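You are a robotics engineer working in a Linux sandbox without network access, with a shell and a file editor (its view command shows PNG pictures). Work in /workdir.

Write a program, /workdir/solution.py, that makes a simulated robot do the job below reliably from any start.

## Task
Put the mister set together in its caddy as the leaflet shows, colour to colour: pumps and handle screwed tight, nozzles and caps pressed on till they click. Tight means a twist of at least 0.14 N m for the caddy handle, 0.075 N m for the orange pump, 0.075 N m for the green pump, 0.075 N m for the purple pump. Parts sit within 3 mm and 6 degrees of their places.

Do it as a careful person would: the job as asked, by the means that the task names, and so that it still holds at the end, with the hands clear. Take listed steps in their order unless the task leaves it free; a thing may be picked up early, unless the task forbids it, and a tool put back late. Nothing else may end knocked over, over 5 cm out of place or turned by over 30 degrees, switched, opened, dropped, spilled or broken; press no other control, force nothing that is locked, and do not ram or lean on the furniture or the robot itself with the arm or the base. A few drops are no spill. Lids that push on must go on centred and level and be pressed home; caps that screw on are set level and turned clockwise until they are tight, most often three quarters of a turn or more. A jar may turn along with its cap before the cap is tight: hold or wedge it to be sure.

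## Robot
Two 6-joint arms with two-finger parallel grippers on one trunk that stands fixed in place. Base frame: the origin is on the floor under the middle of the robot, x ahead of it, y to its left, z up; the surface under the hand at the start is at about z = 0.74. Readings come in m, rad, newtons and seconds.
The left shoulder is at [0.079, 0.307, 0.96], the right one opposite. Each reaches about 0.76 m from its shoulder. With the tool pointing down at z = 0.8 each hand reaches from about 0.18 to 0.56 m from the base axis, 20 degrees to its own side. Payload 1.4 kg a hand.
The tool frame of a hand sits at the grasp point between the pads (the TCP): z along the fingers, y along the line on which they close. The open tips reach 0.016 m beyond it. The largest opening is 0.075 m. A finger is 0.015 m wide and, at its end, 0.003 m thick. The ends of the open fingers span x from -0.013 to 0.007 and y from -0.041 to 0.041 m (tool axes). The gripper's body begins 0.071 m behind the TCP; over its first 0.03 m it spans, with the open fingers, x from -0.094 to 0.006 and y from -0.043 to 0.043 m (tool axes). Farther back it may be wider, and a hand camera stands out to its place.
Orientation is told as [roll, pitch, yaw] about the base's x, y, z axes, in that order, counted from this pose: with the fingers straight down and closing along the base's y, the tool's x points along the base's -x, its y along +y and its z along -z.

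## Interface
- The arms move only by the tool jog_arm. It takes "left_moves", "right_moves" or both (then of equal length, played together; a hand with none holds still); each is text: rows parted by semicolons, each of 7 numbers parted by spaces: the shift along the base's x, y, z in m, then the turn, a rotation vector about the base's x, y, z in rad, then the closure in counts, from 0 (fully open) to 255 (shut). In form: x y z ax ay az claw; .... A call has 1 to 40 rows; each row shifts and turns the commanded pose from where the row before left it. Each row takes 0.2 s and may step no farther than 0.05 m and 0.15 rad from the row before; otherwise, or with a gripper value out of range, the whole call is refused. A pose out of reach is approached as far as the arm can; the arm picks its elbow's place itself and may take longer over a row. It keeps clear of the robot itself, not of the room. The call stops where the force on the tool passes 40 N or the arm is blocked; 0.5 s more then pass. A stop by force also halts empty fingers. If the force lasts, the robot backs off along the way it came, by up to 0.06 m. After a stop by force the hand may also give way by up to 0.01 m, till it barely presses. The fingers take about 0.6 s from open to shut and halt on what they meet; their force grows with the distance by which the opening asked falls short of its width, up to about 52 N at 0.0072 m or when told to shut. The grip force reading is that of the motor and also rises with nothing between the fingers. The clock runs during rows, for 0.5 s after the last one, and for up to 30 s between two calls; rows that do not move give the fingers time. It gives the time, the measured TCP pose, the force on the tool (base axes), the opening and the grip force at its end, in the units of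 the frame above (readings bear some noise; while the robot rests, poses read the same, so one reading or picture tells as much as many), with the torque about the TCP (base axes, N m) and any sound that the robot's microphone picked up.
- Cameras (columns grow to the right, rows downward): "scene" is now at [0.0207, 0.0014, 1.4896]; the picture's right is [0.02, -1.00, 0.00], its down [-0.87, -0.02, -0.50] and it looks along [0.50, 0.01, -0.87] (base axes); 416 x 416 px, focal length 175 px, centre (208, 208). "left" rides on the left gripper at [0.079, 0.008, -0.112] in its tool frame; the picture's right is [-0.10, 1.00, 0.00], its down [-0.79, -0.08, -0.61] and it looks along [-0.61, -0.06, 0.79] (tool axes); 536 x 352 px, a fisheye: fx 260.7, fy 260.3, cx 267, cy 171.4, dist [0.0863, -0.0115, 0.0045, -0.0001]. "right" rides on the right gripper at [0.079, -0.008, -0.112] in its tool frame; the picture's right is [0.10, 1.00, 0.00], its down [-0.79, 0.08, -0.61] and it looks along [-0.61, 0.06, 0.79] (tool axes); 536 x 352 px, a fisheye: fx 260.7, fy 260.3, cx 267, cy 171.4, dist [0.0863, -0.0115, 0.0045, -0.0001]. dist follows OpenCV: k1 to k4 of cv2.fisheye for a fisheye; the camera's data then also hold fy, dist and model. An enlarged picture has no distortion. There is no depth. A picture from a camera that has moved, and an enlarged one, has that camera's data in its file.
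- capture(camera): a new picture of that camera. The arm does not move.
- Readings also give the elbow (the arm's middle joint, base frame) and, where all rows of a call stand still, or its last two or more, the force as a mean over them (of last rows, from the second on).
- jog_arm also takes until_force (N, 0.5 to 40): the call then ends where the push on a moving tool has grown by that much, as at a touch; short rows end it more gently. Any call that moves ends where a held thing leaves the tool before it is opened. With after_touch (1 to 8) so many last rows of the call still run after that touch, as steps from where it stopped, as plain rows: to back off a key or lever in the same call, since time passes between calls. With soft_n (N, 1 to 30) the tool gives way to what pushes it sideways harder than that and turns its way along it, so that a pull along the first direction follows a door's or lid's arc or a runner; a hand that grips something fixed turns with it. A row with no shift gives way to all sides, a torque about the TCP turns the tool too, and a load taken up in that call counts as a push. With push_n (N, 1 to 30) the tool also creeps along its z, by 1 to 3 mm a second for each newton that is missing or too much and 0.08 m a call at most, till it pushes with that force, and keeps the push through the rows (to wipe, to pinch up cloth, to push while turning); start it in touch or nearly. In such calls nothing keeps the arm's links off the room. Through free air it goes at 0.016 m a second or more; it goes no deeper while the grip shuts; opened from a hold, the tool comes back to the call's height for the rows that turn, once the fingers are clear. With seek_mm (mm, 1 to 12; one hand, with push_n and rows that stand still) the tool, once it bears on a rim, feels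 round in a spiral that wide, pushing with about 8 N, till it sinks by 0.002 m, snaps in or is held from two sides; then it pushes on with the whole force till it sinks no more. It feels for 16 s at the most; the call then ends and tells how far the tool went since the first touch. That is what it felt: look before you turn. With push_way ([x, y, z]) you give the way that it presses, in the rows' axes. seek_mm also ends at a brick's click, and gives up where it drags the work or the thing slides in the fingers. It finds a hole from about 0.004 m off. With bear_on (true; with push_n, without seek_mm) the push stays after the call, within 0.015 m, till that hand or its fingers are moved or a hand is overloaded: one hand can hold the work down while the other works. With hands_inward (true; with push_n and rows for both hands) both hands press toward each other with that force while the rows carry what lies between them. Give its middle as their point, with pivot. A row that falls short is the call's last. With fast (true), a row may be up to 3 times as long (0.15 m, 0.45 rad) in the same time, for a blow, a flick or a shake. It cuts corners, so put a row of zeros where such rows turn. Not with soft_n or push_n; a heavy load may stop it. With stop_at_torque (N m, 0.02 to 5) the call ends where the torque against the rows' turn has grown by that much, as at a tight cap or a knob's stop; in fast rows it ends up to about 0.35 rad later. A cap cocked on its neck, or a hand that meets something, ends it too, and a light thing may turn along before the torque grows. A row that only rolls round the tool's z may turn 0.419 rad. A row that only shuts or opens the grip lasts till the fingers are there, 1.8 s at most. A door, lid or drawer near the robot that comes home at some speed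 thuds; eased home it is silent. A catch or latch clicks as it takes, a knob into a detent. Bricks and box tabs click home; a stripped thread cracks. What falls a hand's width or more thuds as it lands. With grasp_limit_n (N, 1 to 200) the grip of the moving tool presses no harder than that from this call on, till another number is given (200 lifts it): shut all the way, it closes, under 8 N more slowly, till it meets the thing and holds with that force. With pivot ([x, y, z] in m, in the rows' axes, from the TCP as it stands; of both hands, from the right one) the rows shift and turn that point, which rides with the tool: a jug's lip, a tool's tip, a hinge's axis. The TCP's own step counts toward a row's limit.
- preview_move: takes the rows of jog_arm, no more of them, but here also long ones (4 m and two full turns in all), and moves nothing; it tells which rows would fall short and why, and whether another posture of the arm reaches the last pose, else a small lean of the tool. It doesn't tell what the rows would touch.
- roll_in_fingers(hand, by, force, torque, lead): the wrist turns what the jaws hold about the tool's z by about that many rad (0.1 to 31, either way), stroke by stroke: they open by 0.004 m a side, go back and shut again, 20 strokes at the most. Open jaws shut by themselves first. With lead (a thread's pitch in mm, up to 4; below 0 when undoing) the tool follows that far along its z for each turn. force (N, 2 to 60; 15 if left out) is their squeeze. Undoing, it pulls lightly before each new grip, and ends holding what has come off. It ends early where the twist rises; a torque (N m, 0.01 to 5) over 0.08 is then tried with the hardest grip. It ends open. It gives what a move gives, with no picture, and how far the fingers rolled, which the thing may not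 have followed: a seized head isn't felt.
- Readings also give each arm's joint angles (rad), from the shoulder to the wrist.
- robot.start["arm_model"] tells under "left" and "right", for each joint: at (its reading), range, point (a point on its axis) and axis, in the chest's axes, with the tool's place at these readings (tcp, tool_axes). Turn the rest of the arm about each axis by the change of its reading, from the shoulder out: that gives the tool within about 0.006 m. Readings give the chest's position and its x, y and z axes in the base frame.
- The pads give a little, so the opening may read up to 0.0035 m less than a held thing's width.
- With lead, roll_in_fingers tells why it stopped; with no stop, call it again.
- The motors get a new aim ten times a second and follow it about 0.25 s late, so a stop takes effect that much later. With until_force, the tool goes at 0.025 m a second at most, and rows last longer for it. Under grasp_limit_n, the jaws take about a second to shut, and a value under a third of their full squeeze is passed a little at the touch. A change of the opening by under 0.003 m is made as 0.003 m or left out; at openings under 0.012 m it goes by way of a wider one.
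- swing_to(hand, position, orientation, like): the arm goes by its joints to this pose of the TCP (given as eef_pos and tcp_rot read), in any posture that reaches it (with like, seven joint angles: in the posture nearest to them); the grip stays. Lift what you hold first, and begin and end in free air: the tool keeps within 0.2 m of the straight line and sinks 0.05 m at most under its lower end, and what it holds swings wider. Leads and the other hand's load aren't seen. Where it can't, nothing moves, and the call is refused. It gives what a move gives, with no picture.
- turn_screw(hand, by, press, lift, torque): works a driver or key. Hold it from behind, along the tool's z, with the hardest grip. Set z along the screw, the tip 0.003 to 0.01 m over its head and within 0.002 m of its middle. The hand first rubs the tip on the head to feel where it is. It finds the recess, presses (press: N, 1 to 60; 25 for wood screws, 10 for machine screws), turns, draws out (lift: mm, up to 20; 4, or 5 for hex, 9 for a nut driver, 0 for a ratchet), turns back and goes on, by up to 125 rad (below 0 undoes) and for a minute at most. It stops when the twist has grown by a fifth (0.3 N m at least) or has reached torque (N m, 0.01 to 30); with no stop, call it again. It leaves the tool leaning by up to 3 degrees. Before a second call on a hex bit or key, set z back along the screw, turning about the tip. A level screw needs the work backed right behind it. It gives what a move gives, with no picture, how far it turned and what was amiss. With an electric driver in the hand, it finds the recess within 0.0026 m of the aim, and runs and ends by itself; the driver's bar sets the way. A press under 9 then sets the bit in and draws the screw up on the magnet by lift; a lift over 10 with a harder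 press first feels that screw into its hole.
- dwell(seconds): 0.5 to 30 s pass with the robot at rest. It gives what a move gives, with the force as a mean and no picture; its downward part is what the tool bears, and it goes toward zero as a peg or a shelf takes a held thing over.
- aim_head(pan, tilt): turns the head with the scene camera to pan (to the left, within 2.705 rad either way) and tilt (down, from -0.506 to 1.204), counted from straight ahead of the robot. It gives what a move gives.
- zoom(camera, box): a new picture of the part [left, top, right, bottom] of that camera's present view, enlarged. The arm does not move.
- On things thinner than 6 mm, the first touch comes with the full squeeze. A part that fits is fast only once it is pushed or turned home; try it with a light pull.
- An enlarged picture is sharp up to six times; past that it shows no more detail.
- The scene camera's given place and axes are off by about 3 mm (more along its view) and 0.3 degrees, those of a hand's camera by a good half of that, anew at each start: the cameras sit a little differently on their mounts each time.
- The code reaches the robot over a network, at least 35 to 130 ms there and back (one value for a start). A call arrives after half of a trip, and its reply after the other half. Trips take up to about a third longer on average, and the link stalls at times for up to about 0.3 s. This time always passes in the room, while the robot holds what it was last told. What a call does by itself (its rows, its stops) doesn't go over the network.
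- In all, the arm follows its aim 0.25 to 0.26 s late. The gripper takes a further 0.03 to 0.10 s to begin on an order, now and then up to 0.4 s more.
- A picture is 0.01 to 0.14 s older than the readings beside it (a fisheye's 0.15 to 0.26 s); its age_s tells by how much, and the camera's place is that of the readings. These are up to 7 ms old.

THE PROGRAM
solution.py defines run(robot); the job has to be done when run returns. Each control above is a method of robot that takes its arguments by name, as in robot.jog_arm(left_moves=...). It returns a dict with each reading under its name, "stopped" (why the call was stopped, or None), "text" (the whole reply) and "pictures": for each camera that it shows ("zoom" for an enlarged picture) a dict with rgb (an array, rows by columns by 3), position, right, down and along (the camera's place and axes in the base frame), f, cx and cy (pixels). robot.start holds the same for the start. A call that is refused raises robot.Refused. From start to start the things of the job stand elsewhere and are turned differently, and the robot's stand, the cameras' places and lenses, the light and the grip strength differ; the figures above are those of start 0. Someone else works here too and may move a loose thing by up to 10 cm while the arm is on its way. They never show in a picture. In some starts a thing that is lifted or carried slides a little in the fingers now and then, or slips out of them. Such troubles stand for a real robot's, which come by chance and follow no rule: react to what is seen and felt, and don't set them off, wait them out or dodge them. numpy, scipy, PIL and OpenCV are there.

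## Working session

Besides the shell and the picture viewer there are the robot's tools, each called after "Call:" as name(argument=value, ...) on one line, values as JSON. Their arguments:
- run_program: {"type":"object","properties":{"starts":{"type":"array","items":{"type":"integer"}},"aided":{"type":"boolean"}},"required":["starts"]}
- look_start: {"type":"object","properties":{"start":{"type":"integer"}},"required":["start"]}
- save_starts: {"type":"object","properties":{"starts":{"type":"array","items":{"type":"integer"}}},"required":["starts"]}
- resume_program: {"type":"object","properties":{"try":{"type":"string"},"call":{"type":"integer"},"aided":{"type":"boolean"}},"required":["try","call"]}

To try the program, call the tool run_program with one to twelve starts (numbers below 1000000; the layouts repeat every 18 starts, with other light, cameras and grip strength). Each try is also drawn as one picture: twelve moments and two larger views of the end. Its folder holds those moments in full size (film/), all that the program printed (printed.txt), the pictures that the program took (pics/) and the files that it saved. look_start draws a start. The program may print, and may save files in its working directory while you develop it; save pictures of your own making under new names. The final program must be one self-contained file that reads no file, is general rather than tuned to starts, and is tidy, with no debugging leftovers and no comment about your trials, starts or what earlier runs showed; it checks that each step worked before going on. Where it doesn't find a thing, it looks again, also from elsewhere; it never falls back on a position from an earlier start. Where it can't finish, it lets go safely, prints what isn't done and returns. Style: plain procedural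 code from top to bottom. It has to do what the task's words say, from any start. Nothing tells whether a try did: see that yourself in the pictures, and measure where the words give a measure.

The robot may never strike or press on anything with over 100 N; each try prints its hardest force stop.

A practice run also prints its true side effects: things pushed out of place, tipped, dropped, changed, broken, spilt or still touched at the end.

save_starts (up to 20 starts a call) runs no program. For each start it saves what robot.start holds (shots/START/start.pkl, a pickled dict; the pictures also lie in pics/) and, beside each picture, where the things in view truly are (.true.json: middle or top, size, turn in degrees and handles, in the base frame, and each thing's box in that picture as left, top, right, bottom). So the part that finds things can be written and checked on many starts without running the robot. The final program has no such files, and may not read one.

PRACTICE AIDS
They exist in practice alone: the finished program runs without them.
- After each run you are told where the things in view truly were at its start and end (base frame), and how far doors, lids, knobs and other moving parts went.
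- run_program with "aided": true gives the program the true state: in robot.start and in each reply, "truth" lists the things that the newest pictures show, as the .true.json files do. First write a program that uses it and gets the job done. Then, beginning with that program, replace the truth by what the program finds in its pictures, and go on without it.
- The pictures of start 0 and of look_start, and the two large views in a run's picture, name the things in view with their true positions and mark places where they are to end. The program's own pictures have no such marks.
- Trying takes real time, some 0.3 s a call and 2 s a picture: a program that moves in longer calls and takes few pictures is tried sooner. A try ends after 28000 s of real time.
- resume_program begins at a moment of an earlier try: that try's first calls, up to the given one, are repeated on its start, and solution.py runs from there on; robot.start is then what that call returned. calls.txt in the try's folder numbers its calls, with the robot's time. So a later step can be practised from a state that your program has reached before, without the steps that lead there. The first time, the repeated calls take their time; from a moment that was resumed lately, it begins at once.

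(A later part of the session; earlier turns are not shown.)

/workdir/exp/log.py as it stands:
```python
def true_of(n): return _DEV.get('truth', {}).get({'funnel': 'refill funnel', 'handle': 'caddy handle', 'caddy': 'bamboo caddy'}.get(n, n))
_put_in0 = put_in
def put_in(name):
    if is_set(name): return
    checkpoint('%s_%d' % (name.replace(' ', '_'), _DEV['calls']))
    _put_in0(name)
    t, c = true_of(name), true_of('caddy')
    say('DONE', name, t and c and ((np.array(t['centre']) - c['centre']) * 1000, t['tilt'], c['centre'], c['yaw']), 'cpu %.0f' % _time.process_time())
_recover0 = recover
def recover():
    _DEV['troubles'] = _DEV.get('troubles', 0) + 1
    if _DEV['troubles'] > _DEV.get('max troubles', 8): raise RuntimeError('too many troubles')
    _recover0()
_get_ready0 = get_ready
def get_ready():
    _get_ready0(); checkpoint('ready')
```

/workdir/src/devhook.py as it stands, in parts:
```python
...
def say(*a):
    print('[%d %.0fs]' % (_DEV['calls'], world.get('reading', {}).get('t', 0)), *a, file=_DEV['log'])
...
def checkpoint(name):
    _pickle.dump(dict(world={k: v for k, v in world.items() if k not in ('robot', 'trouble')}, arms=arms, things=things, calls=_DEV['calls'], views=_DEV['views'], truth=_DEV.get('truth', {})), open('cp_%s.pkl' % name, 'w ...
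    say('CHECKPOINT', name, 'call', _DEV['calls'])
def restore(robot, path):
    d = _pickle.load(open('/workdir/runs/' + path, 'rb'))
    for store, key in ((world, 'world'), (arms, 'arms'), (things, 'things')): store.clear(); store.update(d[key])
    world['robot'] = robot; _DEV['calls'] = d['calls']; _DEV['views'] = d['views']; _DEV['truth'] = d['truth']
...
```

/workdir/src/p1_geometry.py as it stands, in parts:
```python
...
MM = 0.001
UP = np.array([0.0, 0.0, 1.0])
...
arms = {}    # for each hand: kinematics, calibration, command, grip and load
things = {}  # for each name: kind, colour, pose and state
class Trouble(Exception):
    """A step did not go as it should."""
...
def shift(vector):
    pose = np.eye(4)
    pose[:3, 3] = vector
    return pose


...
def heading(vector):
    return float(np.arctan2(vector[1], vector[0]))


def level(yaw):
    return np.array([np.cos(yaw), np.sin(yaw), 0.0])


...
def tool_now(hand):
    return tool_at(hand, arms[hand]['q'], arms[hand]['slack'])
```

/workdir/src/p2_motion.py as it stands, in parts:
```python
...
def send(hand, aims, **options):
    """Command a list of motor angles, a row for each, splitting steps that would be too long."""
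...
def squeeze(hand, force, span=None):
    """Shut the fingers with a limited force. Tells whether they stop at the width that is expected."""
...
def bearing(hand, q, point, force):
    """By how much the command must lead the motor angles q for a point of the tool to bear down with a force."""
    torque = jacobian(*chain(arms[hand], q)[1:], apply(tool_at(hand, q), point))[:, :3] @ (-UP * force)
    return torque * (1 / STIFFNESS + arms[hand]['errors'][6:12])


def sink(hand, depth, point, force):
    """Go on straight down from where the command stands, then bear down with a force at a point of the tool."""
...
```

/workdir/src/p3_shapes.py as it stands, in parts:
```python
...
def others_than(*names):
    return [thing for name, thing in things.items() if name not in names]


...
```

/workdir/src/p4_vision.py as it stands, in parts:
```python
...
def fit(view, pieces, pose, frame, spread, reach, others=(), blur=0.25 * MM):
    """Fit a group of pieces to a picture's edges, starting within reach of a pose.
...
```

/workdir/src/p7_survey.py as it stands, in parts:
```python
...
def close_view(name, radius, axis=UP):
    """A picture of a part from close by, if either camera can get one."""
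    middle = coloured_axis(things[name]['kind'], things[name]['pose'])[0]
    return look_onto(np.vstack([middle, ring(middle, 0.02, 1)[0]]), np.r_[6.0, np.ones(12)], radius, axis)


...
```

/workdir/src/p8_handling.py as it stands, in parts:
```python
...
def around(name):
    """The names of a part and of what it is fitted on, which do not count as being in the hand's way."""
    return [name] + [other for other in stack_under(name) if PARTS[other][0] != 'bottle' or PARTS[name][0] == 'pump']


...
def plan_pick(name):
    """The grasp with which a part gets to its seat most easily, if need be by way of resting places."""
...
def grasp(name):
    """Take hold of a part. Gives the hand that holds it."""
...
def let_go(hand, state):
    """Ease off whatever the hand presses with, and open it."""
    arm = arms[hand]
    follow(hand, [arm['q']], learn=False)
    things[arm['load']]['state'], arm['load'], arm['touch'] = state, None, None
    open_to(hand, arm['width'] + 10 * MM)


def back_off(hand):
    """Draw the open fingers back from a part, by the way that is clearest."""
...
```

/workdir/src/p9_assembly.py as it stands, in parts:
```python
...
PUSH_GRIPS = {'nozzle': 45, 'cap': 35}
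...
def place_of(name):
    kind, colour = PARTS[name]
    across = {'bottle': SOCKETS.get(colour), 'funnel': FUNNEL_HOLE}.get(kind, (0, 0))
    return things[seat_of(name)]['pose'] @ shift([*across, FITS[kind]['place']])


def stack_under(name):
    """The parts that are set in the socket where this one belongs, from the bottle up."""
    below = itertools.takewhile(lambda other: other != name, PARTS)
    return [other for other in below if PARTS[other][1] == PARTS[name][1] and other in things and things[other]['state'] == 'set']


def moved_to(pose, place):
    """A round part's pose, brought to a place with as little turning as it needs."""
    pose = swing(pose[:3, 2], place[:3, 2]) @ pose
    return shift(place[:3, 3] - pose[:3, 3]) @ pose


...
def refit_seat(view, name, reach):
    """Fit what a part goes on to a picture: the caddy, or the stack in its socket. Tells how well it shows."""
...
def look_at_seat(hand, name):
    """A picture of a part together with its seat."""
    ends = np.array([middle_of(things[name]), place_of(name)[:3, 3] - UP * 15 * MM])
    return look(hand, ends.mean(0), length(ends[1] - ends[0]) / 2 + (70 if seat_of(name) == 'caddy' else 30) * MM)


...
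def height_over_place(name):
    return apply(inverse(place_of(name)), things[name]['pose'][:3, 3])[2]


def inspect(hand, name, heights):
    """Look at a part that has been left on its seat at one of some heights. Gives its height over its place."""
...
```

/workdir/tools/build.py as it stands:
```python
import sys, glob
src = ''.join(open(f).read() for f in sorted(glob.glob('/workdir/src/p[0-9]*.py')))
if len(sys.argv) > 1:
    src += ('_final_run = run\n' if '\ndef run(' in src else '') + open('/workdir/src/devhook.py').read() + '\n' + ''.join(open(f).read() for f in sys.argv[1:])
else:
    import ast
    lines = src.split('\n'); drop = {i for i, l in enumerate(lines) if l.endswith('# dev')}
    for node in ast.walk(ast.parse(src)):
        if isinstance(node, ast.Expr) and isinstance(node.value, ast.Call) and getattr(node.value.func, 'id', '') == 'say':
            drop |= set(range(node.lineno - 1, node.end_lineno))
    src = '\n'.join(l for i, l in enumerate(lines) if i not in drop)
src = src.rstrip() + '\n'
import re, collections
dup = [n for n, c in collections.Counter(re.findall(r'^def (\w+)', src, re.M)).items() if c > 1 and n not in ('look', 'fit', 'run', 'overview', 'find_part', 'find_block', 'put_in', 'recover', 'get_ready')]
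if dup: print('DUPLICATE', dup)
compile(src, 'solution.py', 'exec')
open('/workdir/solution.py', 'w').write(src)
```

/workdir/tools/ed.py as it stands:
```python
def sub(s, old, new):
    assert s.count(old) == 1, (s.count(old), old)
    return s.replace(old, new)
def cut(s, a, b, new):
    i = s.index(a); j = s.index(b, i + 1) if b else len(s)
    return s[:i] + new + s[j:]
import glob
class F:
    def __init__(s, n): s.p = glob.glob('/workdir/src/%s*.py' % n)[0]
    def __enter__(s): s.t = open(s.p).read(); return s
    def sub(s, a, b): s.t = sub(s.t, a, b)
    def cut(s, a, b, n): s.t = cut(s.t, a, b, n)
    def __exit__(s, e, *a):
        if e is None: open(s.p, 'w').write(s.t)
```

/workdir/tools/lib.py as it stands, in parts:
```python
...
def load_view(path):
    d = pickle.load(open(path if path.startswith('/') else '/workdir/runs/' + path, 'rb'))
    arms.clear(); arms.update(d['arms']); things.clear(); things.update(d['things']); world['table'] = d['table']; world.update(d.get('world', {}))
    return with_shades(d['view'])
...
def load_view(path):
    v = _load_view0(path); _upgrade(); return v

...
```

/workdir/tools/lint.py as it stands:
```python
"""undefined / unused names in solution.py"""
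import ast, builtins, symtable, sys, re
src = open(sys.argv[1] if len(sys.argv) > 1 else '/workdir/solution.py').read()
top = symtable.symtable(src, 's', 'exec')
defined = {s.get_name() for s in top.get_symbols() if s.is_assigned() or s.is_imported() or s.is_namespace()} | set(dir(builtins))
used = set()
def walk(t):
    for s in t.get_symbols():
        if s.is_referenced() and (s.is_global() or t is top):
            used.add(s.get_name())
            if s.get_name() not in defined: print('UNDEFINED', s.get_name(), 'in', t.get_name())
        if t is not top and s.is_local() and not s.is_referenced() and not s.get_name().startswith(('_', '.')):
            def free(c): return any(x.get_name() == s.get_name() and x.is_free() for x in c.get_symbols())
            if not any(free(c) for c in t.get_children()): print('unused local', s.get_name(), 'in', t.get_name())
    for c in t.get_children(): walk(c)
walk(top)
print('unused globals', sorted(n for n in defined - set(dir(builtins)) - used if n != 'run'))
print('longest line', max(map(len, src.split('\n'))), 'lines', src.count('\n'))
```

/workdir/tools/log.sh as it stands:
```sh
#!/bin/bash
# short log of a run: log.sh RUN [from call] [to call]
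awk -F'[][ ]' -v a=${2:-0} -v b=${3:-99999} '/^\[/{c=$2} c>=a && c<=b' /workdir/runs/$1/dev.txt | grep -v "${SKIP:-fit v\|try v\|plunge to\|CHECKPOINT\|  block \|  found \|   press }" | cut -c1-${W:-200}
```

```bash
cd /workdir && cat > exp/e54.py <<'E'
def tell(name, what):
    t = true_of(name); say('TRUTH', what, t and (t['centre'], t['tilt']))
def experiment(robot):
    restore(robot, '053_start187/cp_purple_cap_824.pkl')
    name = 'purple nozzle'
    global strain_of
    strain0 = strain_of
    first = None
    for across in (0, 1):
        things[name]['state'] = 'started'
        if across:
            strain_of = lambda hand, tools, *a, **k: strain0(hand, tools, *a, **k) + 40 * (tools[:, :3, 1] @ first) ** 2
        hand = grasp(name)
        first = tool_now(hand)[:3, 1] if first is None else first
        say('closing', tool_now(hand)[:3, 1])
        tell(name, 'grasped')
        squeeze(hand, 45)
        look_at_seat(hand, name); tell(name, 'squeezed')
        arm = arms[hand]
        aim, load = arm['aim'], bearing(hand, arm['q'], arm['hold'][:3, 3], 1.0)
        send(hand, np.linspace(aim, aim + 20 * load, 10)[1:])
        look_at_seat(hand, name); tell(name, 'pressed')
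        send(hand, np.linspace(arm['aim'], aim, 7)[1:])
        let_go(hand, 'started'); back_off(hand)
        inspect(hand, name, [0.0]); tell(name, 'let go')
        checkpoint('after%d' % across)
    robot.aim_head(pan=2.0, tilt=0.0)
E
python3 tools/build.py exp/log.py exp/e54.py && python3 tools/lint.py | grep -v "unused local"
```

```text
unused globals ['_final_run']
longest line 235 lines 2594
```

Call:
resume_program(try="053_start187", call=824, aided=true)

```text
start 187: the program ran to its end; ended at 1499 s after 36 calls; force stops 0; side effects: none; picture: runs/054_start187/film.png
truly, at the start (base frame, m): bamboo caddy middle [0.538, 0.056, 0.76], turned 10.0 degrees; orange bottle middle [0.369, 0.199, 0.782], turned 41.0 degrees; green bottle middle [0.357, 0.322, 0.782], turned -158.0 degrees; purple bottle middle [0.565, 0.208, 0.782], turned -130.0 degrees; refill funnel middle [0.551, -0.204, 0.813], turned 180.0 degrees; caddy handle middle [0.575, 0.426, 0.812], turned 175.0 degrees; orange pump middle [0.644, -0.141, 0.753], turned -58.0 degrees; orange nozzle middle [0.429, -0.284, 0.747], turned 121.0 degrees; orange cap middle [0.475, 0.487, 0.754], turned -143.0 degrees; green pump middle [0.44, -0.242, 0.752], turned -39.0 degrees; green nozzle middle [0.461, -0.159, 0.747], turned -68.0 degrees; green cap middle [0.383, 0.043, 0.754], turned -8.0 degrees; purple pump middle [0.383, -0.224, 0.753], turned 89.0 degrees; purple nozzle middle [0.38, -0.096, 0.747], turned 100.0 degrees; purple cap middle [0.553, 0.369, 0.754], turned -132.0 degrees; soap box middle [0.465, 0.585, 0.748], turned -84.0 degrees
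truly, at the end (base frame, m): bamboo caddy middle [0.537, 0.056, 0.76], turned 9.0 degrees; orange bottle middle [0.505, 0.011, 0.791], turned 42.0 degrees; green bottle middle [0.492, 0.089, 0.791], turned -170.0 degrees; purple bottle middle [0.57, 0.101, 0.791], turned -125.0 degrees; refill funnel middle [0.582, 0.025, 0.77], turned -162.0 degrees; caddy handle middle [0.575, 0.426, 0.812], turned 175.0 degrees; orange pump middle [0.505, 0.011, 0.81], turned -122.0 degrees; orange nozzle middle [0.505, 0.011, 0.852], turned 159.0 degrees; orange cap middle [0.475, 0.487, 0.754], turned -143.0 degrees; green pump middle [0.492, 0.089, 0.81], turned -157.0 degrees; green nozzle middle [0.492, 0.089, 0.852], turned -47.0 degrees; green cap middle [0.383, 0.043, 0.754], turned -8.0 degrees; purple pump middle [0.57, 0.101, 0.81], turned -148.0 degrees; purple nozzle middle [0.57, 0.101, 0.853], turned 128.0 degrees; purple cap middle [0.553, 0.369, 0.754], turned -132.0 degrees; mister leaflet middle [0.81, -0.002, 0.873], turned -86.0 degrees
```

```bash
cd /workdir && W=200 tools/log.sh 054_start187
```

```text
[824 1443s]  plan purple nozzle left lean -30 span 14 roll 0.00 open 34 grasp 0.8 total 2.7
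[828 1451s]   inspect purple nozzle off [0.02 0.03 1.35] tilt 2.3 share 0.81
[829 1453s]    reach miss [0.04 2.12 0.45]
[830 1454s]    reach miss [-0.38  1.5   1.1 ]
[831 1456s] closing [0.62 0.78 0.04]
[831 1456s] TRUTH grasped ([0.57, 0.102, 0.854], 9)
[833 1458s] TRUTH squeezed ([0.57, 0.102, 0.854], 9)
[835 1460s] TRUTH pressed ([0.569, 0.102, 0.853], 9)
[841 1466s]   inspect purple nozzle off [-0.07 -0.04  1.26] tilt 2.9 share 0.93
[841 1466s] TRUTH let go ([0.57, 0.102, 0.853], 9)
[841 1466s]  plan purple nozzle right lean -50 span 14 roll 0.00 open 34 grasp 3.1 total 9.2
[846 1481s]   inspect purple nozzle off [-0.15  0.23  1.45] tilt 6.7 share 0.98
[847 1483s]    reach miss [-0.44 -1.12  0.09]
[848 1484s]    reach miss [ 0.61 -1.23 -0.5 ]
[849 1487s] closing [-0.7  0.7 -0.1]
[849 1487s] TRUTH grasped ([0.569, 0.101, 0.853], 6)
[851 1488s] TRUTH squeezed ([0.569, 0.101, 0.853], 6)
[853 1490s] TRUTH pressed ([0.569, 0.101, 0.853], 6)
[859 1497s]   inspect purple nozzle off [-0.02  0.11  0.88] tilt 3.7 share 0.69
[859 1497s] TRUTH let go ([0.57, 0.101, 0.853], 6)
[860 1497s] END cpu 2
```

```bash
cd /workdir && sed -n 28,156p src/p6_planning.py; awk '/^def look_closely/,/^def survey/' src/p7_survey.py
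```

```text
    points = np.vstack([ring(UP * z, r, 1.0)[0][::1 if r > 0.005 else 3] for z, r in marks])
    return np.c_[apply(hold, points), np.zeros(len(points))]


def clearance(hand, q, balls, skip=(), floor=0.0, reach_out=0.06):
    """For each set of motor angles, the least gap from the arm and the balls to the things and to a floor at the table.

    Gaps wider than reach_out do not matter.
    """
    arm = arms[hand]
    q = np.atleast_2d(q)
    tools, (_, joints, axes) = tool_at(hand, q), chain(arm, q)
    outward = unit(joints[:, 4] - joints[:, 5] - ((joints[:, 4] - joints[:, 5]) * axes[:, 5]).sum(1)[:, None] * axes[:, 5])
    links = [joints[:, 4] + 0.028 * outward] + [joints[:, 3] + s * (joints[:, 2] - joints[:, 3]) for s in (0, 0.2, 0.4)]
    centres = np.concatenate([balls[:, :3] @ tools[:, :3, :3].transpose(0, 2, 1) + tools[:, None, :3, 3], np.stack(links, 1)], 1)
    radii = np.broadcast_to(np.r_[balls[:, 3], np.full(len(links), 0.042)], centres.shape[:2])
    gaps = np.minimum(centres[..., 2] - radii - world['table'] - floor, reach_out)
    for low, high, radius in ROBOT_BODY:
        near = centres[..., 0] - radii < high[0] + radius + 0.02
        outside = length(np.maximum(np.maximum(low - centres[near], centres[near] - high), 0)) - radius - radii[near]
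        gaps[near] = np.minimum(gaps[near], 3 * outside)
    span = (length(centres - tools[:, None, :3, 3]) + radii).max(1)
    for name, thing in things.items():
        if name not in skip and name != arm['load']:
            reach = thing['extent'] + reach_out
            near = np.zeros(gaps.shape, bool)
            some = length(tools[:, :3, 3] - middle_of(thing)) < span + reach
            near[some] = length(centres[some] - middle_of(thing)) - radii[some] < reach
            gaps[near] = np.minimum(gaps[near], distance_to(thing, centres[near]) - radii[near])
    return gaps.min(1)


def balls_now(hand):
    arm = arms[hand]
    balls = hand_balls(arm['width'])
    return np.vstack([balls, load_balls(things[arm['load']]['kind'], arm['hold'])]) if arm['load'] else balls


def raised(hand, q):
    """Motor angles above some others, with how much higher they are: straight up, or with the shoulder drawn back."""
    limits, heights = arms[hand]['range'], np.array([0.05, 0.1])
    straight, room = motor_angles(hand, np.array([shift(UP * height) @ tool_at(hand, q) for height in heights]))
    options = [(height, above) for height, above, spare in zip(heights, straight, room) if spare > 0.03 and np.abs(above - q).max() < 0.7]
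    low, high = np.minimum(limits[:, 0] + 0.05, q), np.maximum(limits[:, 1] - 0.05, q)
    return options + [(0.4 * angle, np.clip(q + angle * np.array([0, -1, 0, 1, 0, 0]), low, high))
                      for angle in (0, 0.08, 0.18, 0.3, 0.45, 0.65)]


def travel(hand, goal, margin=0.025, pace=1.0, anyway=False):
    """Go to motor angles by the lowest of some arched ways that stays high and keeps a margin from everything."""
    start, balls = arms[hand]['q'], balls_now(hand)
    arms[hand]['goal'] = tool_at(hand, goal)
    ends = clearance(hand, [start, goal], balls)
    cruise = world['table'] + (0.095 if 'handle' in things else 0.16)
    best = (-np.inf, -np.inf, None)
    for first, last in sorted(itertools.product(raised(hand, start), raised(hand, goal)), key=lambda pair: pair[0][0] + pair[1][0]):
        corners = [start, first[1], last[1], goal]
        path = np.vstack([np.linspace(a, b, int(np.abs(b - a).max() / 0.05) + 2) for a, b in zip(corners, corners[1:])])
        tools = tool_at(hand, path)
        gone, to_go = (length(tools[:, :3, 3] - tools[end, :3, 3]) for end in (0, -1))
        lowest = (tools[:, 2, :3] @ balls[:, :3].T).min(1) + tools[:, 2, 3]
        height = (lowest - np.minimum(cruise, np.minimum(lowest[0] + 0.4 * gone, lowest[-1] + 0.4 * to_go))).min()
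        spare = (clearance(hand, path, balls) - np.minimum(margin, np.minimum(ends[0] + 0.15 * gone, ends[1] + 0.15 * to_go))).min()
        best = max(best, (min(spare, -0.002), min(height, -0.008), corners[1:]), key=lambda way: way[:2])
        if best[:2] == (-0.002, -0.008):
            break
    if best[0] < -0.6 * margin and not anyway:
        raise Trouble('no clear way for the %s arm' % hand)
    return follow(hand, best[2], pace)


def park(hand):
    """Fold an arm out to its side, clear of the other arm and of the scene camera's view."""
    aside = heading(world['facing'][:, 0]) * (1 if hand == 'left' else -1)
    parked = np.array([-1.4 - max(aside, 0), 0.0, 1.6, 1.42, np.pi / 2, 0.0])
    if np.abs(parked - arms[hand]['q']).max() > 0.1:
        travel(hand, parked, 0.04, anyway=True)


def take_turn(hand):
    park(HANDS[1 - HANDS.index(hand)])


def viewpoint(hand, point, yaw, tilt, distance, lean=0.0):
    """The tool pose whose camera sees a point at a distance, just clear of the fingertips."""
    pose = turn(level(yaw) * lean) @ tool_pose([0, 0, 0], yaw, tilt)
    camera = pose @ arms[hand]['mount']
    return shift(point - apply(camera, unit(np.array([0, -0.33, 1])) * distance)) @ pose


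def azimuth_from(hand, point):
    return heading(point - arms[hand]['point'][0])


def viewpoints(hand, point, distances, margin):
    """Motor angles from which a hand's camera sees a point, and where the camera then is."""
    poses = np.array([viewpoint(hand, point, azimuth_from(hand, point) + yaw, tilt, distance, lean) for yaw, tilt, distance, lean in
                      itertools.product(np.linspace(-1.5, 1.5, 7), (-0.25, 0, 0.25, 0.5), distances, (-0.4, 0, 0.4))])
    options, room = motor_angles(hand, poses)
    usable = (room > 0.1) & (clearance(hand, options, hand_balls(FULL_OPENING)) > margin)
    return options[usable], (poses[usable] @ arms[hand]['mount'])[:, :3, 3]


def look_from(hand, q, point, radius):
    take_turn(hand)
    open_to(hand, FULL_OPENING)
    travel(hand, q, 0.04)
    rest(hand)
    return look(hand, point, radius)


def sight_caddy(hand, count):
    """Look at the caddy from postures that differ as much as they can, and calibrate on what is seen."""
    top = apply(things['caddy']['pose'], UP * CADDY_TOP)
    options, eyes = viewpoints(hand, top, (0.24, 0.3), 0.045)
    taken, reach, good = [np.zeros(6)], 0.035, 0
    while good < count and len(taken) <= min(len(options), good + 4):
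        novelty = length((options[:, None] - np.array(taken)) * [1, 1, 1, 1, 1.5, 0.5]).min(1)
        taken.append(options[np.argmax(novelty * unit(eyes - top)[:, 2] ** (100 * reach))])
        view = look_from(hand, taken[-1], top, 0.11 + reach)
        pose, share, covariance = fit_caddy(view, reach)
        if share > 0.7:
            note_sighting(hand, view, pose, covariance)
            calibrate()
            good, reach = good + 1, max(reach * 0.6, 0.008)
    if good < min(count - 2, len(options)):
        raise Trouble('the %s camera does not find the caddy' % hand)


def look_closely(name):
    """See from close by how a part rests, or else take it off the map. Tells whether it is there."""
    view, thing = close_view(name, 0.09), things.pop(name)
    if view:
        find_parts(view, missing(), {name: thing['pose']})
    if name in things:
        things[name].update({'out of sight': thing.get('out of sight'), 'seen closely': True})
    return name in things


def shows_mouth(view, kind, pose, end):
    """Whether a picture shows a dark opening in a part's end at a height along its axis."""
    inner, outer = (sample(view['shades'], project(view, apply(pose, ring(UP * end, MOUTHS[kind] + off, 1)[0]))[None])[0, :, 3]
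                    for off in (-1.1 * MM, 1.1 * MM))
    say('   mouth %.3f' % np.median(outer - inner))
    return np.median(outer - inner) > 0.15


def find_mouth(name):
    """Tell which way a nozzle or cap points, by looks from above and along its axis."""
    thing = things[name]
    kind, height = thing['kind'], SHAPES[thing['kind']]['height']
    turns = [(0, 0)] + [(yaw, np.pi / 2) for yaw in np.linspace(0, np.pi, 12, endpoint=False)]
    scores, axis = np.zeros(len(turns)), UP
    for count in range(4):
        view = close_view(name, thing['extent'] + 12 * MM, 10 * axis)
        if not view:
            break
        foot = middle_of(thing) - UP * (SHAPES[kind]['radius'] if is_lying(thing['pose']) else height / 2)
        fits = [fit_resting(view, name, at_rest(kind, foot, yaw, tilt), 8 * MM, 5 * MM) for yaw, tilt in turns]
        scores += [score for score, _ in fits]
        score, pose = fits[np.argmax(scores)]
        axis, facing = pose[:3, 2], unit(view['eye'] - foot) @ pose[:3, 2]
        say('   mouth view', count, 'facing %.2f' % facing, scores)
        if score < 0.5:
            break
        thing['pose'] = pose
        if abs(facing) > (0.5 if is_lying(pose) and count else 0.9 - 0.08 * count):
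            if shows_mouth(view, kind, pose, height * (facing > 0)) == (facing > 0):
                thing['pose'] = pose @ about(thing['middle'], turn([0, np.pi, 0]))
            thing.update({'way up': thing['pose'][:3, 2], 'seen closely': True})
            say('   way up', thing['way up'])
            return
    forget(name)
    raise Trouble('the %s does not show which way it points' % name)


def survey(names, count):
```

```bash
cd /workdir && grep -n "^def " src/p7_survey.py; awk '/^def out_of_sight/,/^def look_closely/' src/p7_survey.py
```

```text
15:def overview():
32:def tint(view, colour):
47:def in_area(points):
52:def table_grid(spacing):
57:def outside(outline_points, points):
62:def find_table(view):
70:def colour_marks(kind):
84:def find_block(view, kind, spots, yaws):
107:def carried_by_caddy(pose):
113:def at_rest(kind, point, yaw, tilt):
121:def colour_share(view, name, pose):
142:def fit_resting(view, name, pose, reach, doubt, known=False):
154:def forget(name):
161:def footholds(view, points, fallen):
177:def blobs(view, name, height, beyond):
196:def guesses(view, name):
209:def find_part(view, name, hint):
230:def out_of_sight(view, thing, others):
235:def refit_resting(view, name):
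253:def find_parts(view, names, hints=None):
267:def find_clutter(view):
281:def find_blocks(view):
305:def drop_the_gone(view):
320:def missing():
324:def field():
332:def look_onto(points, weights, radius, axis=UP):
346:def behind_arms(view, points):
353:def unexplained(view, colour):
361:def hiding_places(view, name):
377:def in_full_view(view, name):
382:def hunt(name, points, weights, count):
404:def close_view(name, radius, axis=UP):
410:def look_closely(name):
420:def shows_mouth(view, kind, pose, end):
428:def find_mouth(name):
457:def survey(names, count):
473:def scene_caddy(near):
482:def get_ready():
def out_of_sight(view, thing, others):
    """Whether other things hide most of a part's coloured stretch."""
    return hidden(dict(view, camera='scene'), coloured_axis(thing['kind'], thing['pose'], 5), others, 2 * MM).mean() > 0.7


def refit_resting(view, name):
    """Fit a part on the map to a picture, or find it nearby; forget it if it does not show though it should.

    Tells whether the part is in the picture's sight.
    """
    thing = things[name]
    if out_of_sight(view, thing, others_than(name)):
        return False
    score, pose = fit_resting(view, name, thing['pose'], 6 * MM, 2.5 * MM, True)
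    if score < 0.7 or length(coloured_axis(thing['kind'], pose - thing['pose'])[0]) > 5 * MM:
        score, pose = max((score - 0.05, pose), find_part(view, name, pose), key=lambda found: found[0])
    if score < 0.45:
        forget(name)
        raise Trouble('the %s is not where it was' % name)
    thing['pose'] = pose
    return True


def find_parts(view, names, hints=None):
    """Add those of the named parts that a picture shows, the clearest first; hints are likely poses for some of them."""
    tried = {}
    for needed in (0.82, 0.7, 0.6) if view['camera'] != 'scene' else (0.82, 0.72):
        for name in sorted(names, key=lambda name: -SHAPES[PARTS[name][0]]['radius']):
            if name not in things:
                if name not in tried or tried[name][0] != len(things):
                    tried[name] = (len(things), *find_part(view, name, (hints or {}).get(name)))
                _, score, pose = tried[name]
                if score > needed:
                    things[name] = dict(new_thing(PARTS[name][0], pose, PARTS[name][1]), score=score)
                    say('  found', name, '%.2f' % score, pose[:3, 3] * 1000, pose[:3, 2])


def find_clutter(view):
    """Take patches of colour that nothing known explains for low boxes."""
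    mask = cv2.morphologyEx(sum(tint(view, colour) for colour in COLOURS), cv2.MORPH_OPEN, np.ones((5, 5), np.uint8))
    count, labels, stats, _ = cv2.connectedComponentsWithStats((mask[::3, ::3] > 0).astype(np.uint8))
    for label in range(1, count):
        if 30 < stats[label, cv2.CC_STAT_AREA] < 1000:
            points = on_level(view, 3 * np.argwhere(labels == label)[:, ::-1], world['table'] + 0.012)
            points = points[~hidden(view, points, things.values(), 3 * MM)]
            if len(points) > 30:
                middle, size, angle = cv2.minAreaRect(points[:, :2].astype(np.float32))
                boxes = np.array([[(0, 0, 0.01), (size[0] / 2, size[1] / 2, 0.01)]])
                things['clutter %d' % label] = new_thing('clutter', standing_at([*middle, np.radians(angle)], world['table']), None, boxes)


def find_blocks(view):
    """Find the caddy, the rack and the leaflet, unless they still are where they were."""
    facing = heading(world['facing'][:, 0])
    spots = table_grid(0.008)
    spots = spots[in_picture(view, project(view, spots))]
    wooden = sample(cv2.GaussianBlur(tint(view, 'wood'), (0, 0), 12), project(view, spots + UP * 0.02)[None])[0] > 0.15
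    for kind, where, yaws, needed in (('caddy', spots[wooden], np.arange(0, 6.28, 0.14), 0.65),
                                      ('rack', spots[wooden], facing + np.arange(-1.57, 1.57, 0.07), 0.5),
                                      ('leaflet', spots, facing + np.arange(-0.7, 0.7, 0.07), 0.45)):
        share = 0.0
        if kind in things:
            pose = things[kind]['pose']
            pose, share, _ = fit(view, [(kind, np.eye(4))], pose, shift(pose[:3, 3]), [0.01, 0.01, 0, 0, 0, 0.1], 0.01, others_than(kind))
        if share < needed + 0.1 and len(where):
            share, pose = max((share, pose if share else None), find_block(view, kind, where, yaws), key=lambda found: found[0])
        say('  block', kind, '%.2f' % share)
        if share > needed and kind == 'caddy' and kind in things:
            set_caddy(pose)
        elif share > needed:
            things[kind] = new_thing(kind, pose)
    if 'caddy' not in things:
        raise Trouble('the caddy is not to be seen')


def drop_the_gone(view):
    """Forget loose parts that a picture should show but does not, and follow those that have shifted."""
    for name in [name for name in PARTS if name in things and things[name]['state'] == 'loose']:
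        thing = things[name]
        axis = coloured_axis(thing['kind'], thing['pose'], 5)
        if in_picture(view, project(view, axis)).all() and not hidden(view, axis, others_than(name), 3 * MM).any():
            score, pose = fit_resting(view, name, thing['pose'], 8 * MM, 8 * MM)
            if score < 0.55 and not thing.get('out of sight'):
                forget(name)
            elif score > 0.8 and length(pose[:3, 3] - thing['pose'][:3, 3]) > 8 * MM:
                thing['pose'] = pose


# ---------------------------------------------------------------- surveying the table

def missing():
    return [name for name in PARTS if name not in things]


def field():
    """The outline of the stretch on which the things of the job stand, and which therefore is table."""
    feet = [middle_of(thing)[None, :2] for name, thing in things.items() if name in PARTS and thing['state'] != 'held']
    feet += [apply(things[kind]['pose'], CORNERS * BLOCKS[kind][0, 1])[:, :2] for kind in ('caddy', 'rack') if kind in things]
    world['feet'] = cv2.convexHull(np.vstack([world.get('feet', feet[0]), *feet]).astype(np.float32))[:, 0]
    return world['feet']


def look_onto(points, weights, radius, axis=UP):
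    """A picture from the hand's camera that can best see some points, as nearly along an axis as may be."""
    middle = np.average(points, 0, weights)
    best = (0.0, None, None)
    for hand in HANDS:
        for q, eye in zip(*viewpoints(hand, middle, (0.22, 0.3, 0.38), 0.03)):
            clear = ~hidden({'camera': 'scene', 'eye': eye}, points, [t for t in things.values() if t['boxes'] is not None
                                                                      or distance_to(t, middle) > 0.005], 2 * MM)
            score = (weights @ clear) * (1 + abs(unit(eye - middle) @ axis)) / np.sqrt(length(eye - middle)) / (1 + 0.05 * q[5] ** 2)
            if score > best[0]:
                best = (score, hand, q)
    return look_from(best[1], best[2], middle, radius) if best[0] else None


def behind_arms(view, points):
    """Which points the robot's arms hide from the scene camera."""
    joints = [np.vstack([arm['point'][0], chain(arm, arm['q'])[1]]) for arm in arms.values()]
    links = np.vstack([np.linspace(own[:-1], own[1:], 8).reshape(-1, 3) for own in joints])
    return (length(np.cross(links - view['eye'], unit(points - view['eye'])[:, None])) < 0.06).any(1)


def unexplained(view, colour):
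    """Points on the table at which a picture shows a colour that no known thing accounts for."""
    pixels = 4 * np.argwhere(cv2.erode(tint(view, colour), np.ones((3, 3), np.uint8))[::4, ::4] > 0)[:, ::-1]
    points = on_level(view, pixels, world['table'] + 0.012)
    points = points[in_area(points)]
    return points[~hidden(view, points, [t for t in things.values() if t['colour'] == colour or t['kind'] in ('caddy', 'leaflet')], 4 * MM)]


def hiding_places(view, name):
    """Points at which a part that a picture does not show may be, and how likely each is."""
    kind, colour = PARTS[name]
    height = coloured_axis(kind, at_rest(kind, np.zeros(3), 0, SHAPES[kind]['tilts'][0]))[0, 2]
    points = table_grid(0.012) + UP * height
    covered = hidden(view, points, others_than('leaflet'), -1 * MM) & (outside(world['top'], points) < 0)
    points = points[covered | behind_arms(view, points) | ~in_picture(view, project(view, points))]
    points = points[np.min([distance_to(thing, points) for thing in things.values()], axis=0) > 3 * MM]
    traces, patches = unexplained(view, colour), blobs(view, name, height, 0.2) + UP * height
    traces = traces[outside(field(), traces) < 0.03]
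    traces = traces[::len(traces) // 200 + 1]
    weights = np.r_[np.ones(len(points)), np.full(len(traces), min(5.0, 60 / (len(traces) + 1))), np.full(len(patches), 25.0)]
    points = np.vstack([points, traces, patches])
    return points, weights * np.exp(-np.maximum(outside(field(), points), 0) / 0.08)


def in_full_view(view, name):
    points = load_balls(things[name]['kind'], things[name]['pose'])[:, :3]
    return in_picture(view, project(view, points), 20).all() and not hidden(view, points, [], MM).any()


def hunt(name, points, weights, count):
    """Look for a part with the hands' cameras, at the likeliest points first, and less so where it has been sought before."""
    for spot in world['searched'][name]:
        weights = weights * np.where(length(points - spot) < 0.07, 0.25, 1)
    for _ in range(count):
        if name in things or not len(points):
            return
        near = length(points[:, None] - points[weights > 0.2 * weights.max()]) < 0.07
        near = near[:, np.argmax(weights @ near)]
        world['searched'][name].append(np.average(points[near], 0, weights[near]))
        view = look_onto(points[near], weights[near], 0.13)
        if view:
            sought = missing()
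            find_parts(view, sought)
            for found in [found for found in sought if found in things]:
                things[found].update({'out of sight': True, 'seen closely': True})
                if things[found]['score'] < 0.75 or not in_full_view(view, found):
                    look_closely(found)
            weights = weights * np.where(in_picture(view, project(view, points), 20) & ~hidden(view, points, things.values(), MM), 0.02, 1)
        weights[near] *= 0.4


def close_view(name, radius, axis=UP):
    """A picture of a part from close by, if either camera can get one."""
    middle = coloured_axis(things[name]['kind'], things[name]['pose'])[0]
    return look_onto(np.vstack([middle, ring(middle, 0.02, 1)[0]]), np.r_[6.0, np.ones(12)], radius, axis)


def look_closely(name):
```

```bash
cd /workdir && grep "fit v" runs/054_start187/dev.txt | cut -c1-120; cat > tmp/n2.py <<'E'
import sys,re; sys.path.insert(0,'tools')
from lib import *
rows=pickle.load(open('tmp/nrows.pkl','rb'))
rows=[('runs/054_start187',v,'purple nozzle',t,0,0) for v,t in ((139,9),(142,9),(143,9),(146,6))]+rows
res=[]
for run,v,name,tilt,z,ins in rows:
    view=load_view('/workdir/%s/v/%03d.pkl'%(run,v))
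    things[name]['pose']=place_of(name)
    refit_seat(view,name,4*MM)
    place=place_of(name)
    out=[]
    for sp,piv in ((0.12,0.004),):
        frame=place@shift(UP*piv)
        pose,share,cov=fit(view,[('nozzle',np.eye(4))],place,frame,[0.4*MM,0.4*MM,1*MM,sp,sp,0],3*MM,others_than(name,*stack_under(name)[1:]))
        ahead=level(heading(place[:3,3]-view['eye'])); across=np.cross(UP,ahead)
        out+=[np.degrees(pose[:3,2]@across),np.degrees(pose[:3,2]@ahead),share,np.degrees(place[:3,2]@across)]
    res.append(out)
    if tilt>1 or abs(out[0])>1.8: print(run[-12:],v,name,tilt,np.round(out,2))
res=np.array(res[4:]); print(res.mean(0),res.std(0))
E
OMP_NUM_THREADS=1 python3 tmp/n2.py
```

```text
[828 1451s]   fit v139 l bottle+pump 0.96 n156 [0.9 0.3 0.4] [ 0.3  0.2 -0. ]
[828 1451s]   fit v139 l nozzle 0.81 n69 [0.  0.  1.3] [-0.5  2.1 -0. ]
[841 1466s]   fit v142 l bottle+pump 0.92 n154 [-0.3  0.1  0.9] [ 0.3  0.2 -0. ]
[841 1466s]   fit v142 l nozzle 0.93 n67 [-0.1 -0.   1.3] [-0.7  2.7  0. ]
[846 1481s]   fit v143 r bottle+pump 0.90 n138 [-0.   0.5  0.5] [-0.3  0.5 -0. ]
[846 1481s]   fit v143 r nozzle 0.98 n66 [-0.2  0.2  0.2] [3.4 5.4 0. ]
[859 1497s]   fit v146 r bottle+pump 0.92 n138 [-0.3  0.9  0.6] [-0.3  0.5 -0. ]
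[859 1497s]   fit v146 r nozzle 0.69 n66 [-0.   0.1  0.9] [ 0.3  3.2 -0. ]
054_start187 139 purple nozzle 9 [ -4.   -13.12   0.93   0.04]
054_start187 142 purple nozzle 9 [ -2.89 -10.24   0.95   0.01]
054_start187 143 purple nozzle 9 [  7.23 -10.99   0.85   0.05]
054_start187 146 purple nozzle 6 [  3.64 -10.63   0.88   0.01]
050_start144 115 green nozzle 0 [1.85 5.43 0.77 0.01]
050_start148 120 orange nozzle 2 [ 0.87 -9.07  0.9  -0.05]
050_start151 147 green nozzle 1 [ 1.99 -2.49  0.75  0.05]
050_start154 111 purple nozzle 5 [ 1.19 -6.88  0.93  0.12]
052_start169 131 green nozzle 0 [ 2.75 -7.6   0.71 -0.05]
053_start177 117 orange nozzle 0 [-2.08 -3.81  0.74 -0.03]
053_start180 130 purple nozzle 2 [ 0.26 -8.18  0.93  0.03]
053_start187 137 purple nozzle 10 [ -2.71 -11.62   0.94  -0.01]
053_start189 100 green nozzle 2 [ 0.16 -1.99  0.88  0.04]
[ 0.14 -4.09  0.89  0.  ] [0.82 4.05 0.09 0.09]
```

```bash
cd /workdir && cat > tmp/edit1.py <<'E'
import sys; sys.path.insert(0,'tools')
from ed import F
with F('p8') as f:
    f.sub('''    """The ways to take a part, the easiest first."""
    thing = things[name]
    kind = thing['kind']
''','''    """The ways to take a part, the easiest first. One on its seat is best taken across the last grip, which sets it upright."""
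    thing = things[name]
    kind, pinch = thing['kind'], np.zeros(3) if thing['state'] == 'loose' else thing['pinch']
''')
    f.sub('''around(name)).reshape(len(holds), -1)
''','''around(name)).reshape(len(holds), -1)
            costs += 20 * (tools[..., :3, 1] @ pinch) ** 2
''')
    f.sub('''    plan = plan_pick(name)
    hand, before''','''    if thing['state'] != 'loose':
        thing['pose'] = moved_to(thing['pose'], place_of(name) @ shift(UP * height_over_place(name)))
    plan = plan_pick(name)
    hand, before''')
    f.sub('''    if thing['state'] == 'started':
        inspect(hand, name, [height_over_place(name)])
''','''    if thing['state'] != 'loose':
        thing['pose'] = shift(UP * (inspect(hand, name, [height_over_place(name)]))) @ place_of(name)
''')
    f.sub("touch=tool_now(hand) if thing['state'] == 'started' else None)","touch=None if thing['state'] == 'loose' else tool_now(hand))")
    f.sub('''    things[arm['load']]['state'], arm['load'], arm['touch'] = state, None, None
''','''    things[arm['load']].update(state=state, pinch=tool_now(hand)[:3, 1])
    arm.update(load=None, touch=None)
''')
with F('p9') as f:
    f.sub('''

# ---------------------------------------------------------------- screwing
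''','''

def lean_of(name):
    """By how much a part on its seat has swung about the line on which the fingers closed; a look along that line shows it."""
    view = close_view(name, 45 * MM, 10 * things[name]['pinch'])
    if not view or refit_seat(view, name, 6 * MM) < 0.5:
        return 0.0
    place = things[name]['pose'] = place_of(name)
    pose, share, _ = fit(view, [(things[name]['kind'], np.eye(4))], place, place @ shift(UP * 4 * MM),
                         [0.4 * MM, 0.4 * MM, 1 * MM, 0.12, 0.12, 0], 3 * MM, others_than(name, *stack_under(name)[1:]))
    ahead = level(heading(place[:3, 3] - view['eye']))
    say('  lean', name, '%.1f' % np.degrees(np.cross(ahead, pose[:3, 2])[2]), 'share %.2f along %.2f' % (share, ahead @ things[name]['pinch']))
    return abs(np.cross(ahead, pose[:3, 2])[2]) * (share > 0.5)


def set_upright(name):
    """Right a nozzle that leans on its stem by squeezing it between upright pads, and press it down again."""
    pinch = things[name]['pinch']
    for _ in range(2):
        if lean_of(name) < 0.06:
            return
        hand = grasp(name)
        squeeze(hand, PUSH_GRIPS['nozzle'])
        sink(hand, 0, arms[hand]['hold'][:3, 3], 15)
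        let_go(hand, 'set')
        things[name].update(pose=place_of(name), pinch=pinch)
        back_off(hand)


# ---------------------------------------------------------------- screwing
''')
    f.sub('''        raise Trouble('the %s does not get to its place' % name)
''','''        raise Trouble('the %s does not get to its place' % name)
    if things[name]['kind'] == 'nozzle':
        set_upright(name)
''')
E
python3 tmp/edit1.py; grep -n "state" src/p[678]*.py | grep -v "^src/p8.*\(pinch\|touch\)" | cut -c1-170; grep -n "def set_caddy" -A14 src/p5*.py src/p7*.py | cut -c1-170; awk '/^def carried_by_caddy/,/^def at_rest/' src/p7_survey.py
```

```text
src/p7_survey.py:86:    others = [thing for thing in others_than(kind) if thing['state'] == 'loose']
src/p7_survey.py:110:            for thing in things.values() if thing['state'] != 'loose']
src/p7_survey.py:307:    for name in [name for name in PARTS if name in things and things[name]['state'] == 'loose']:
src/p7_survey.py:326:    feet = [middle_of(thing)[None, :2] for name, thing in things.items() if name in PARTS and thing['state'] != 'held']
src/p8_handling.py:103:    grips = [(None, GRIPS[kind][1], 0)] + SPARE_GRIPS.get(kind, []) * (thorough and thing['state'] == 'loose')
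src/p8_handling.py:343:    if (thing['kind'] in MOUTHS and name in world['fallen'] and thing['state'] == 'loose'
src/p8_handling.py:346:    if thing['state'] != 'loose':
src/p8_handling.py:354:    if thing['state'] != 'loose':
src/p8_handling.py:384:    standing = thing['state'] == 'loose' and thing['kind'] != 'funnel' and not is_lying(thing['pose'])
src/p8_handling.py:387:    thing['state'] = 'held'
src/p8_handling.py:406:def let_go(hand, state):
src/p5_calibration.py:36:def set_caddy(pose):
src/p5_calibration.py-37-    """Put the caddy, and all that has been set into it, at a pose."""
src/p5_calibration.py-38-    motion = pose @ inverse(things['caddy']['pose'])
src/p5_calibration.py-39-    for name, thing in things.items():
src/p5_calibration.py-40-        if name == 'caddy' or thing['state'] in ('started', 'set'):
src/p5_calibration.py-41-            thing['pose'] = motion @ thing['pose']
src/p5_calibration.py-42-
src/p5_calibration.py-43-
src/p5_calibration.py-44-def note_sighting(hand, view, pose, covariance):
src/p5_calibration.py-45-    """Keep the caddy's pose as a hand's camera saw it; the covariance is about the middle of its top."""
src/p5_calibration.py-46-    arm = arms[hand]
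src/p5_calibration.py-47-    world['sightings'].append(dict(hand=hand, q=arm['q'], slack=arm['slack'], seen=view['to camera'] @ pose @ shift(UP * CADDY_TOP),
src/p5_calibration.py-48-                                   weight=np.linalg.cholesky(inverse(covariance + VIEW_SCATTER)).T))
src/p5_calibration.py-49-
src/p5_calibration.py-50-
def carried_by_caddy(pose):
    """The parts that have been set, as they would stand with the caddy at a pose."""
    return [dict(thing, pose=pose @ inverse(things['caddy']['pose']) @ thing['pose'])
            for thing in things.values() if thing['state'] != 'loose']


def at_rest(kind, point, yaw, tilt):
```

```bash
cd /workdir && grep -n "grasps_of" src/p*.py | cut -c1-150; sed -n 131,208p src/p8_handling.py; for r in 053_start184 053_start188 050_start148; do grep -B6 -A3 "no clear way" runs/$r/dev.txt | grep -v "fit v\|try v" | cut -c1-200; echo; done
```

```text
src/p8_handling.py:98:def grasps_of(name, thorough):
src/p8_handling.py:256:        grasps = grasps_of(name, thorough) if least > AWKWARD else []
src/p9_assembly.py:428:    return min([option['cost'] for option in grasps_of(name, False) or grasps_of(name, True)], default=HOPELESS)

def bare_spots(name):
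    """Points on the table that are well apart, and far from everything but one part."""
    spots = table_grid(0.02)
    spots = spots[(outside(field(), spots) < -0.01) & (outside(world['top'], spots) < -0.055)]
    room = np.min([distance_to(other, spots + UP * 0.01) - 0.03 * (other['kind'] == 'caddy') for other in others_than(name)], axis=0)
    chosen = []
    for spot in spots[np.argsort(-room)][:np.sum(room > 0.03)]:
        if len(chosen) < 30 and all(length(spot - other) > 0.055 for other in chosen):
            chosen.append(spot)
    return chosen


def free_among(name, poses):
    """Those of some poses of a part in which it is clear of everything else."""
    balls = load_balls(things[name]['kind'], np.eye(4))[:, :3]
    points = np.array([apply(pose, balls) for pose in poses]).reshape(-1, len(balls), 3)
    free = np.min([distance_to(other, points).min(1) for other in others_than(name)], axis=0) > 0.012
    return [pose for pose, clear in zip(poses, free) if clear]


def resting_places(name):
    """Poses in which a part can be put down on bare table, as groups of equal spins."""
    kind = things[name]['kind']
    tilts = SHAPES[kind]['tilts'][:1 + (name in world['fallen'])]
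    poses = [at_rest(kind, spot, yaw, tilt) for spot in bare_spots(name) for tilt in tilts
             for yaw in (np.arange(0, 6.28, 0.42) if np.sin(tilt) > 0.5 else [0])]
    return [spins_of(pose, 2 if is_lying(pose) else 20) for pose in free_among(name, poses)]


def toppling_places(hand, name):
    """Poses in which a held part is as low over bare table as the hand can bring it, though it will not stay so."""
    balls, poses = balls_now(hand), []
    for spot, yaw, lean in itertools.product(bare_spots(name), (-0.8, 0, 0.8), (-0.3, 0, 0.3, 0.6)):
        tool = tool_pose(spot, azimuth_from(hand, spot) + yaw, lean)
        lowest = (apply(tool, balls[:, :3])[:, 2] - balls[:, 3]).min()
        poses.append(shift(UP * (world['table'] + 2 * MM - lowest)) @ tool @ arms[hand]['hold'])
    return [pose[None] for pose in free_among(name, poses)]


def may_be_tipped(name):
    """Whether a part may need turning over, and is squat enough to be let go on its edge to that end."""
    return name in world['fallen'] and SHAPES[things[name]['kind']]['height'] < 50 * MM


def on_edge(name, poses):
    """Poses on the table from which a part tips over into one of some resting poses."""
    z, r = SHAPES[things[name]['kind']]['profile'].T
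    poses = np.concatenate([poses @ about(things[name]['middle'], turn([0, angle, 0])) for angle in (-0.5, 0.5)])
    upright = poses[:, 2, 2:3]
    poses[:, 2, 3] = world['table'] + (r * np.sqrt(1 - upright ** 2) - z * upright).max(1)
    return poses


def resting_strain(hand, name, places, hold):
    """For each resting place, the strain of its easiest spin in this hold, and that spin."""
    width = GRIPS[things[name]['kind']][1] + GRASPS[1][0]
    cost = strain_of(hand, np.concatenate(places) @ inverse(hold), width, [name], STAND_OFF)
    groups = np.split(cost, np.cumsum([len(place) for place in places])[:-1])
    return np.array([group.min() for group in groups]), [place[np.argmin(group)] for place, group in zip(places, groups)]


def stops_for(name):
    """The places where a part may be let go on its way, and the cost of getting it from each to its seat."""
    places = resting_places(name)
    if not places:
        return None
    holds = list(itertools.product(HANDS, holds_for(things[name]['kind'], 10, GRASPS[2 * may_be_tipped(name)][1]).values()))
    edges = [on_edge(name, place) for place in places if may_be_tipped(name)]
    strain = np.array([resting_strain(hand, name, places + edges, hold)[0] for hand, hold in holds])
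    holding = direct = np.array([0.0 if things[name].get('aside') else best_spin(hand, name, hold)[0] for hand, hold in holds])
    for _ in range(3):
        resting = (strain[:, :len(places)] + holding[:, None]).min(0) + REGRASP_COST
        resting = np.r_[resting, resting[:len(edges)] + TIPPING_COST]
        holding = np.minimum(direct, (strain + resting).min(1))
    return places + edges, np.minimum(resting, HOPELESS)


[133 215s] CHECKPOINT purple_bottle_133 call 133
[133 215s]  plan purple bottle left lean -50 span 36 roll 0.00 open 56 grasp 2.1 total 5.5
[134 218s] TROUBLE no clear way for the left arm ['attempt', 'put_in', 'put_in', 'pick', 'grasp', 'hover_at', 'travel']
[144 218s]   block caddy 0.99

[228 386s]    reach miss [ 1.13 -1.4   1.28]
[229 388s]    reach miss [ 0.95 -1.41  1.16]
[233 392s]  put: cost 17.0 [342.77 137.54 754.88] [0.67 0.74 0.  ]
[243 410s]  plan green pump left lean -60 span 27 roll 0.00 open 47 grasp 1.2 total 5.6
[245 419s] TROUBLE no clear way for the left arm ['attempt', 'put_in', 'put_in', 'pick', 'grasp', 'hover_at', 'travel']
[255 419s]   block caddy 1.00

[119 208s] CHECKPOINT purple_bottle_119 call 119
[119 208s]  plan purple bottle left lean -50 span 36 roll 0.00 open 56 grasp 2.1 total 5.5
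[120 211s] TROUBLE no clear way for the left arm ['attempt', 'put_in', 'put_in', 'pick', 'grasp', 'hover_at', 'travel']
[128 211s]   block caddy 0.99
```

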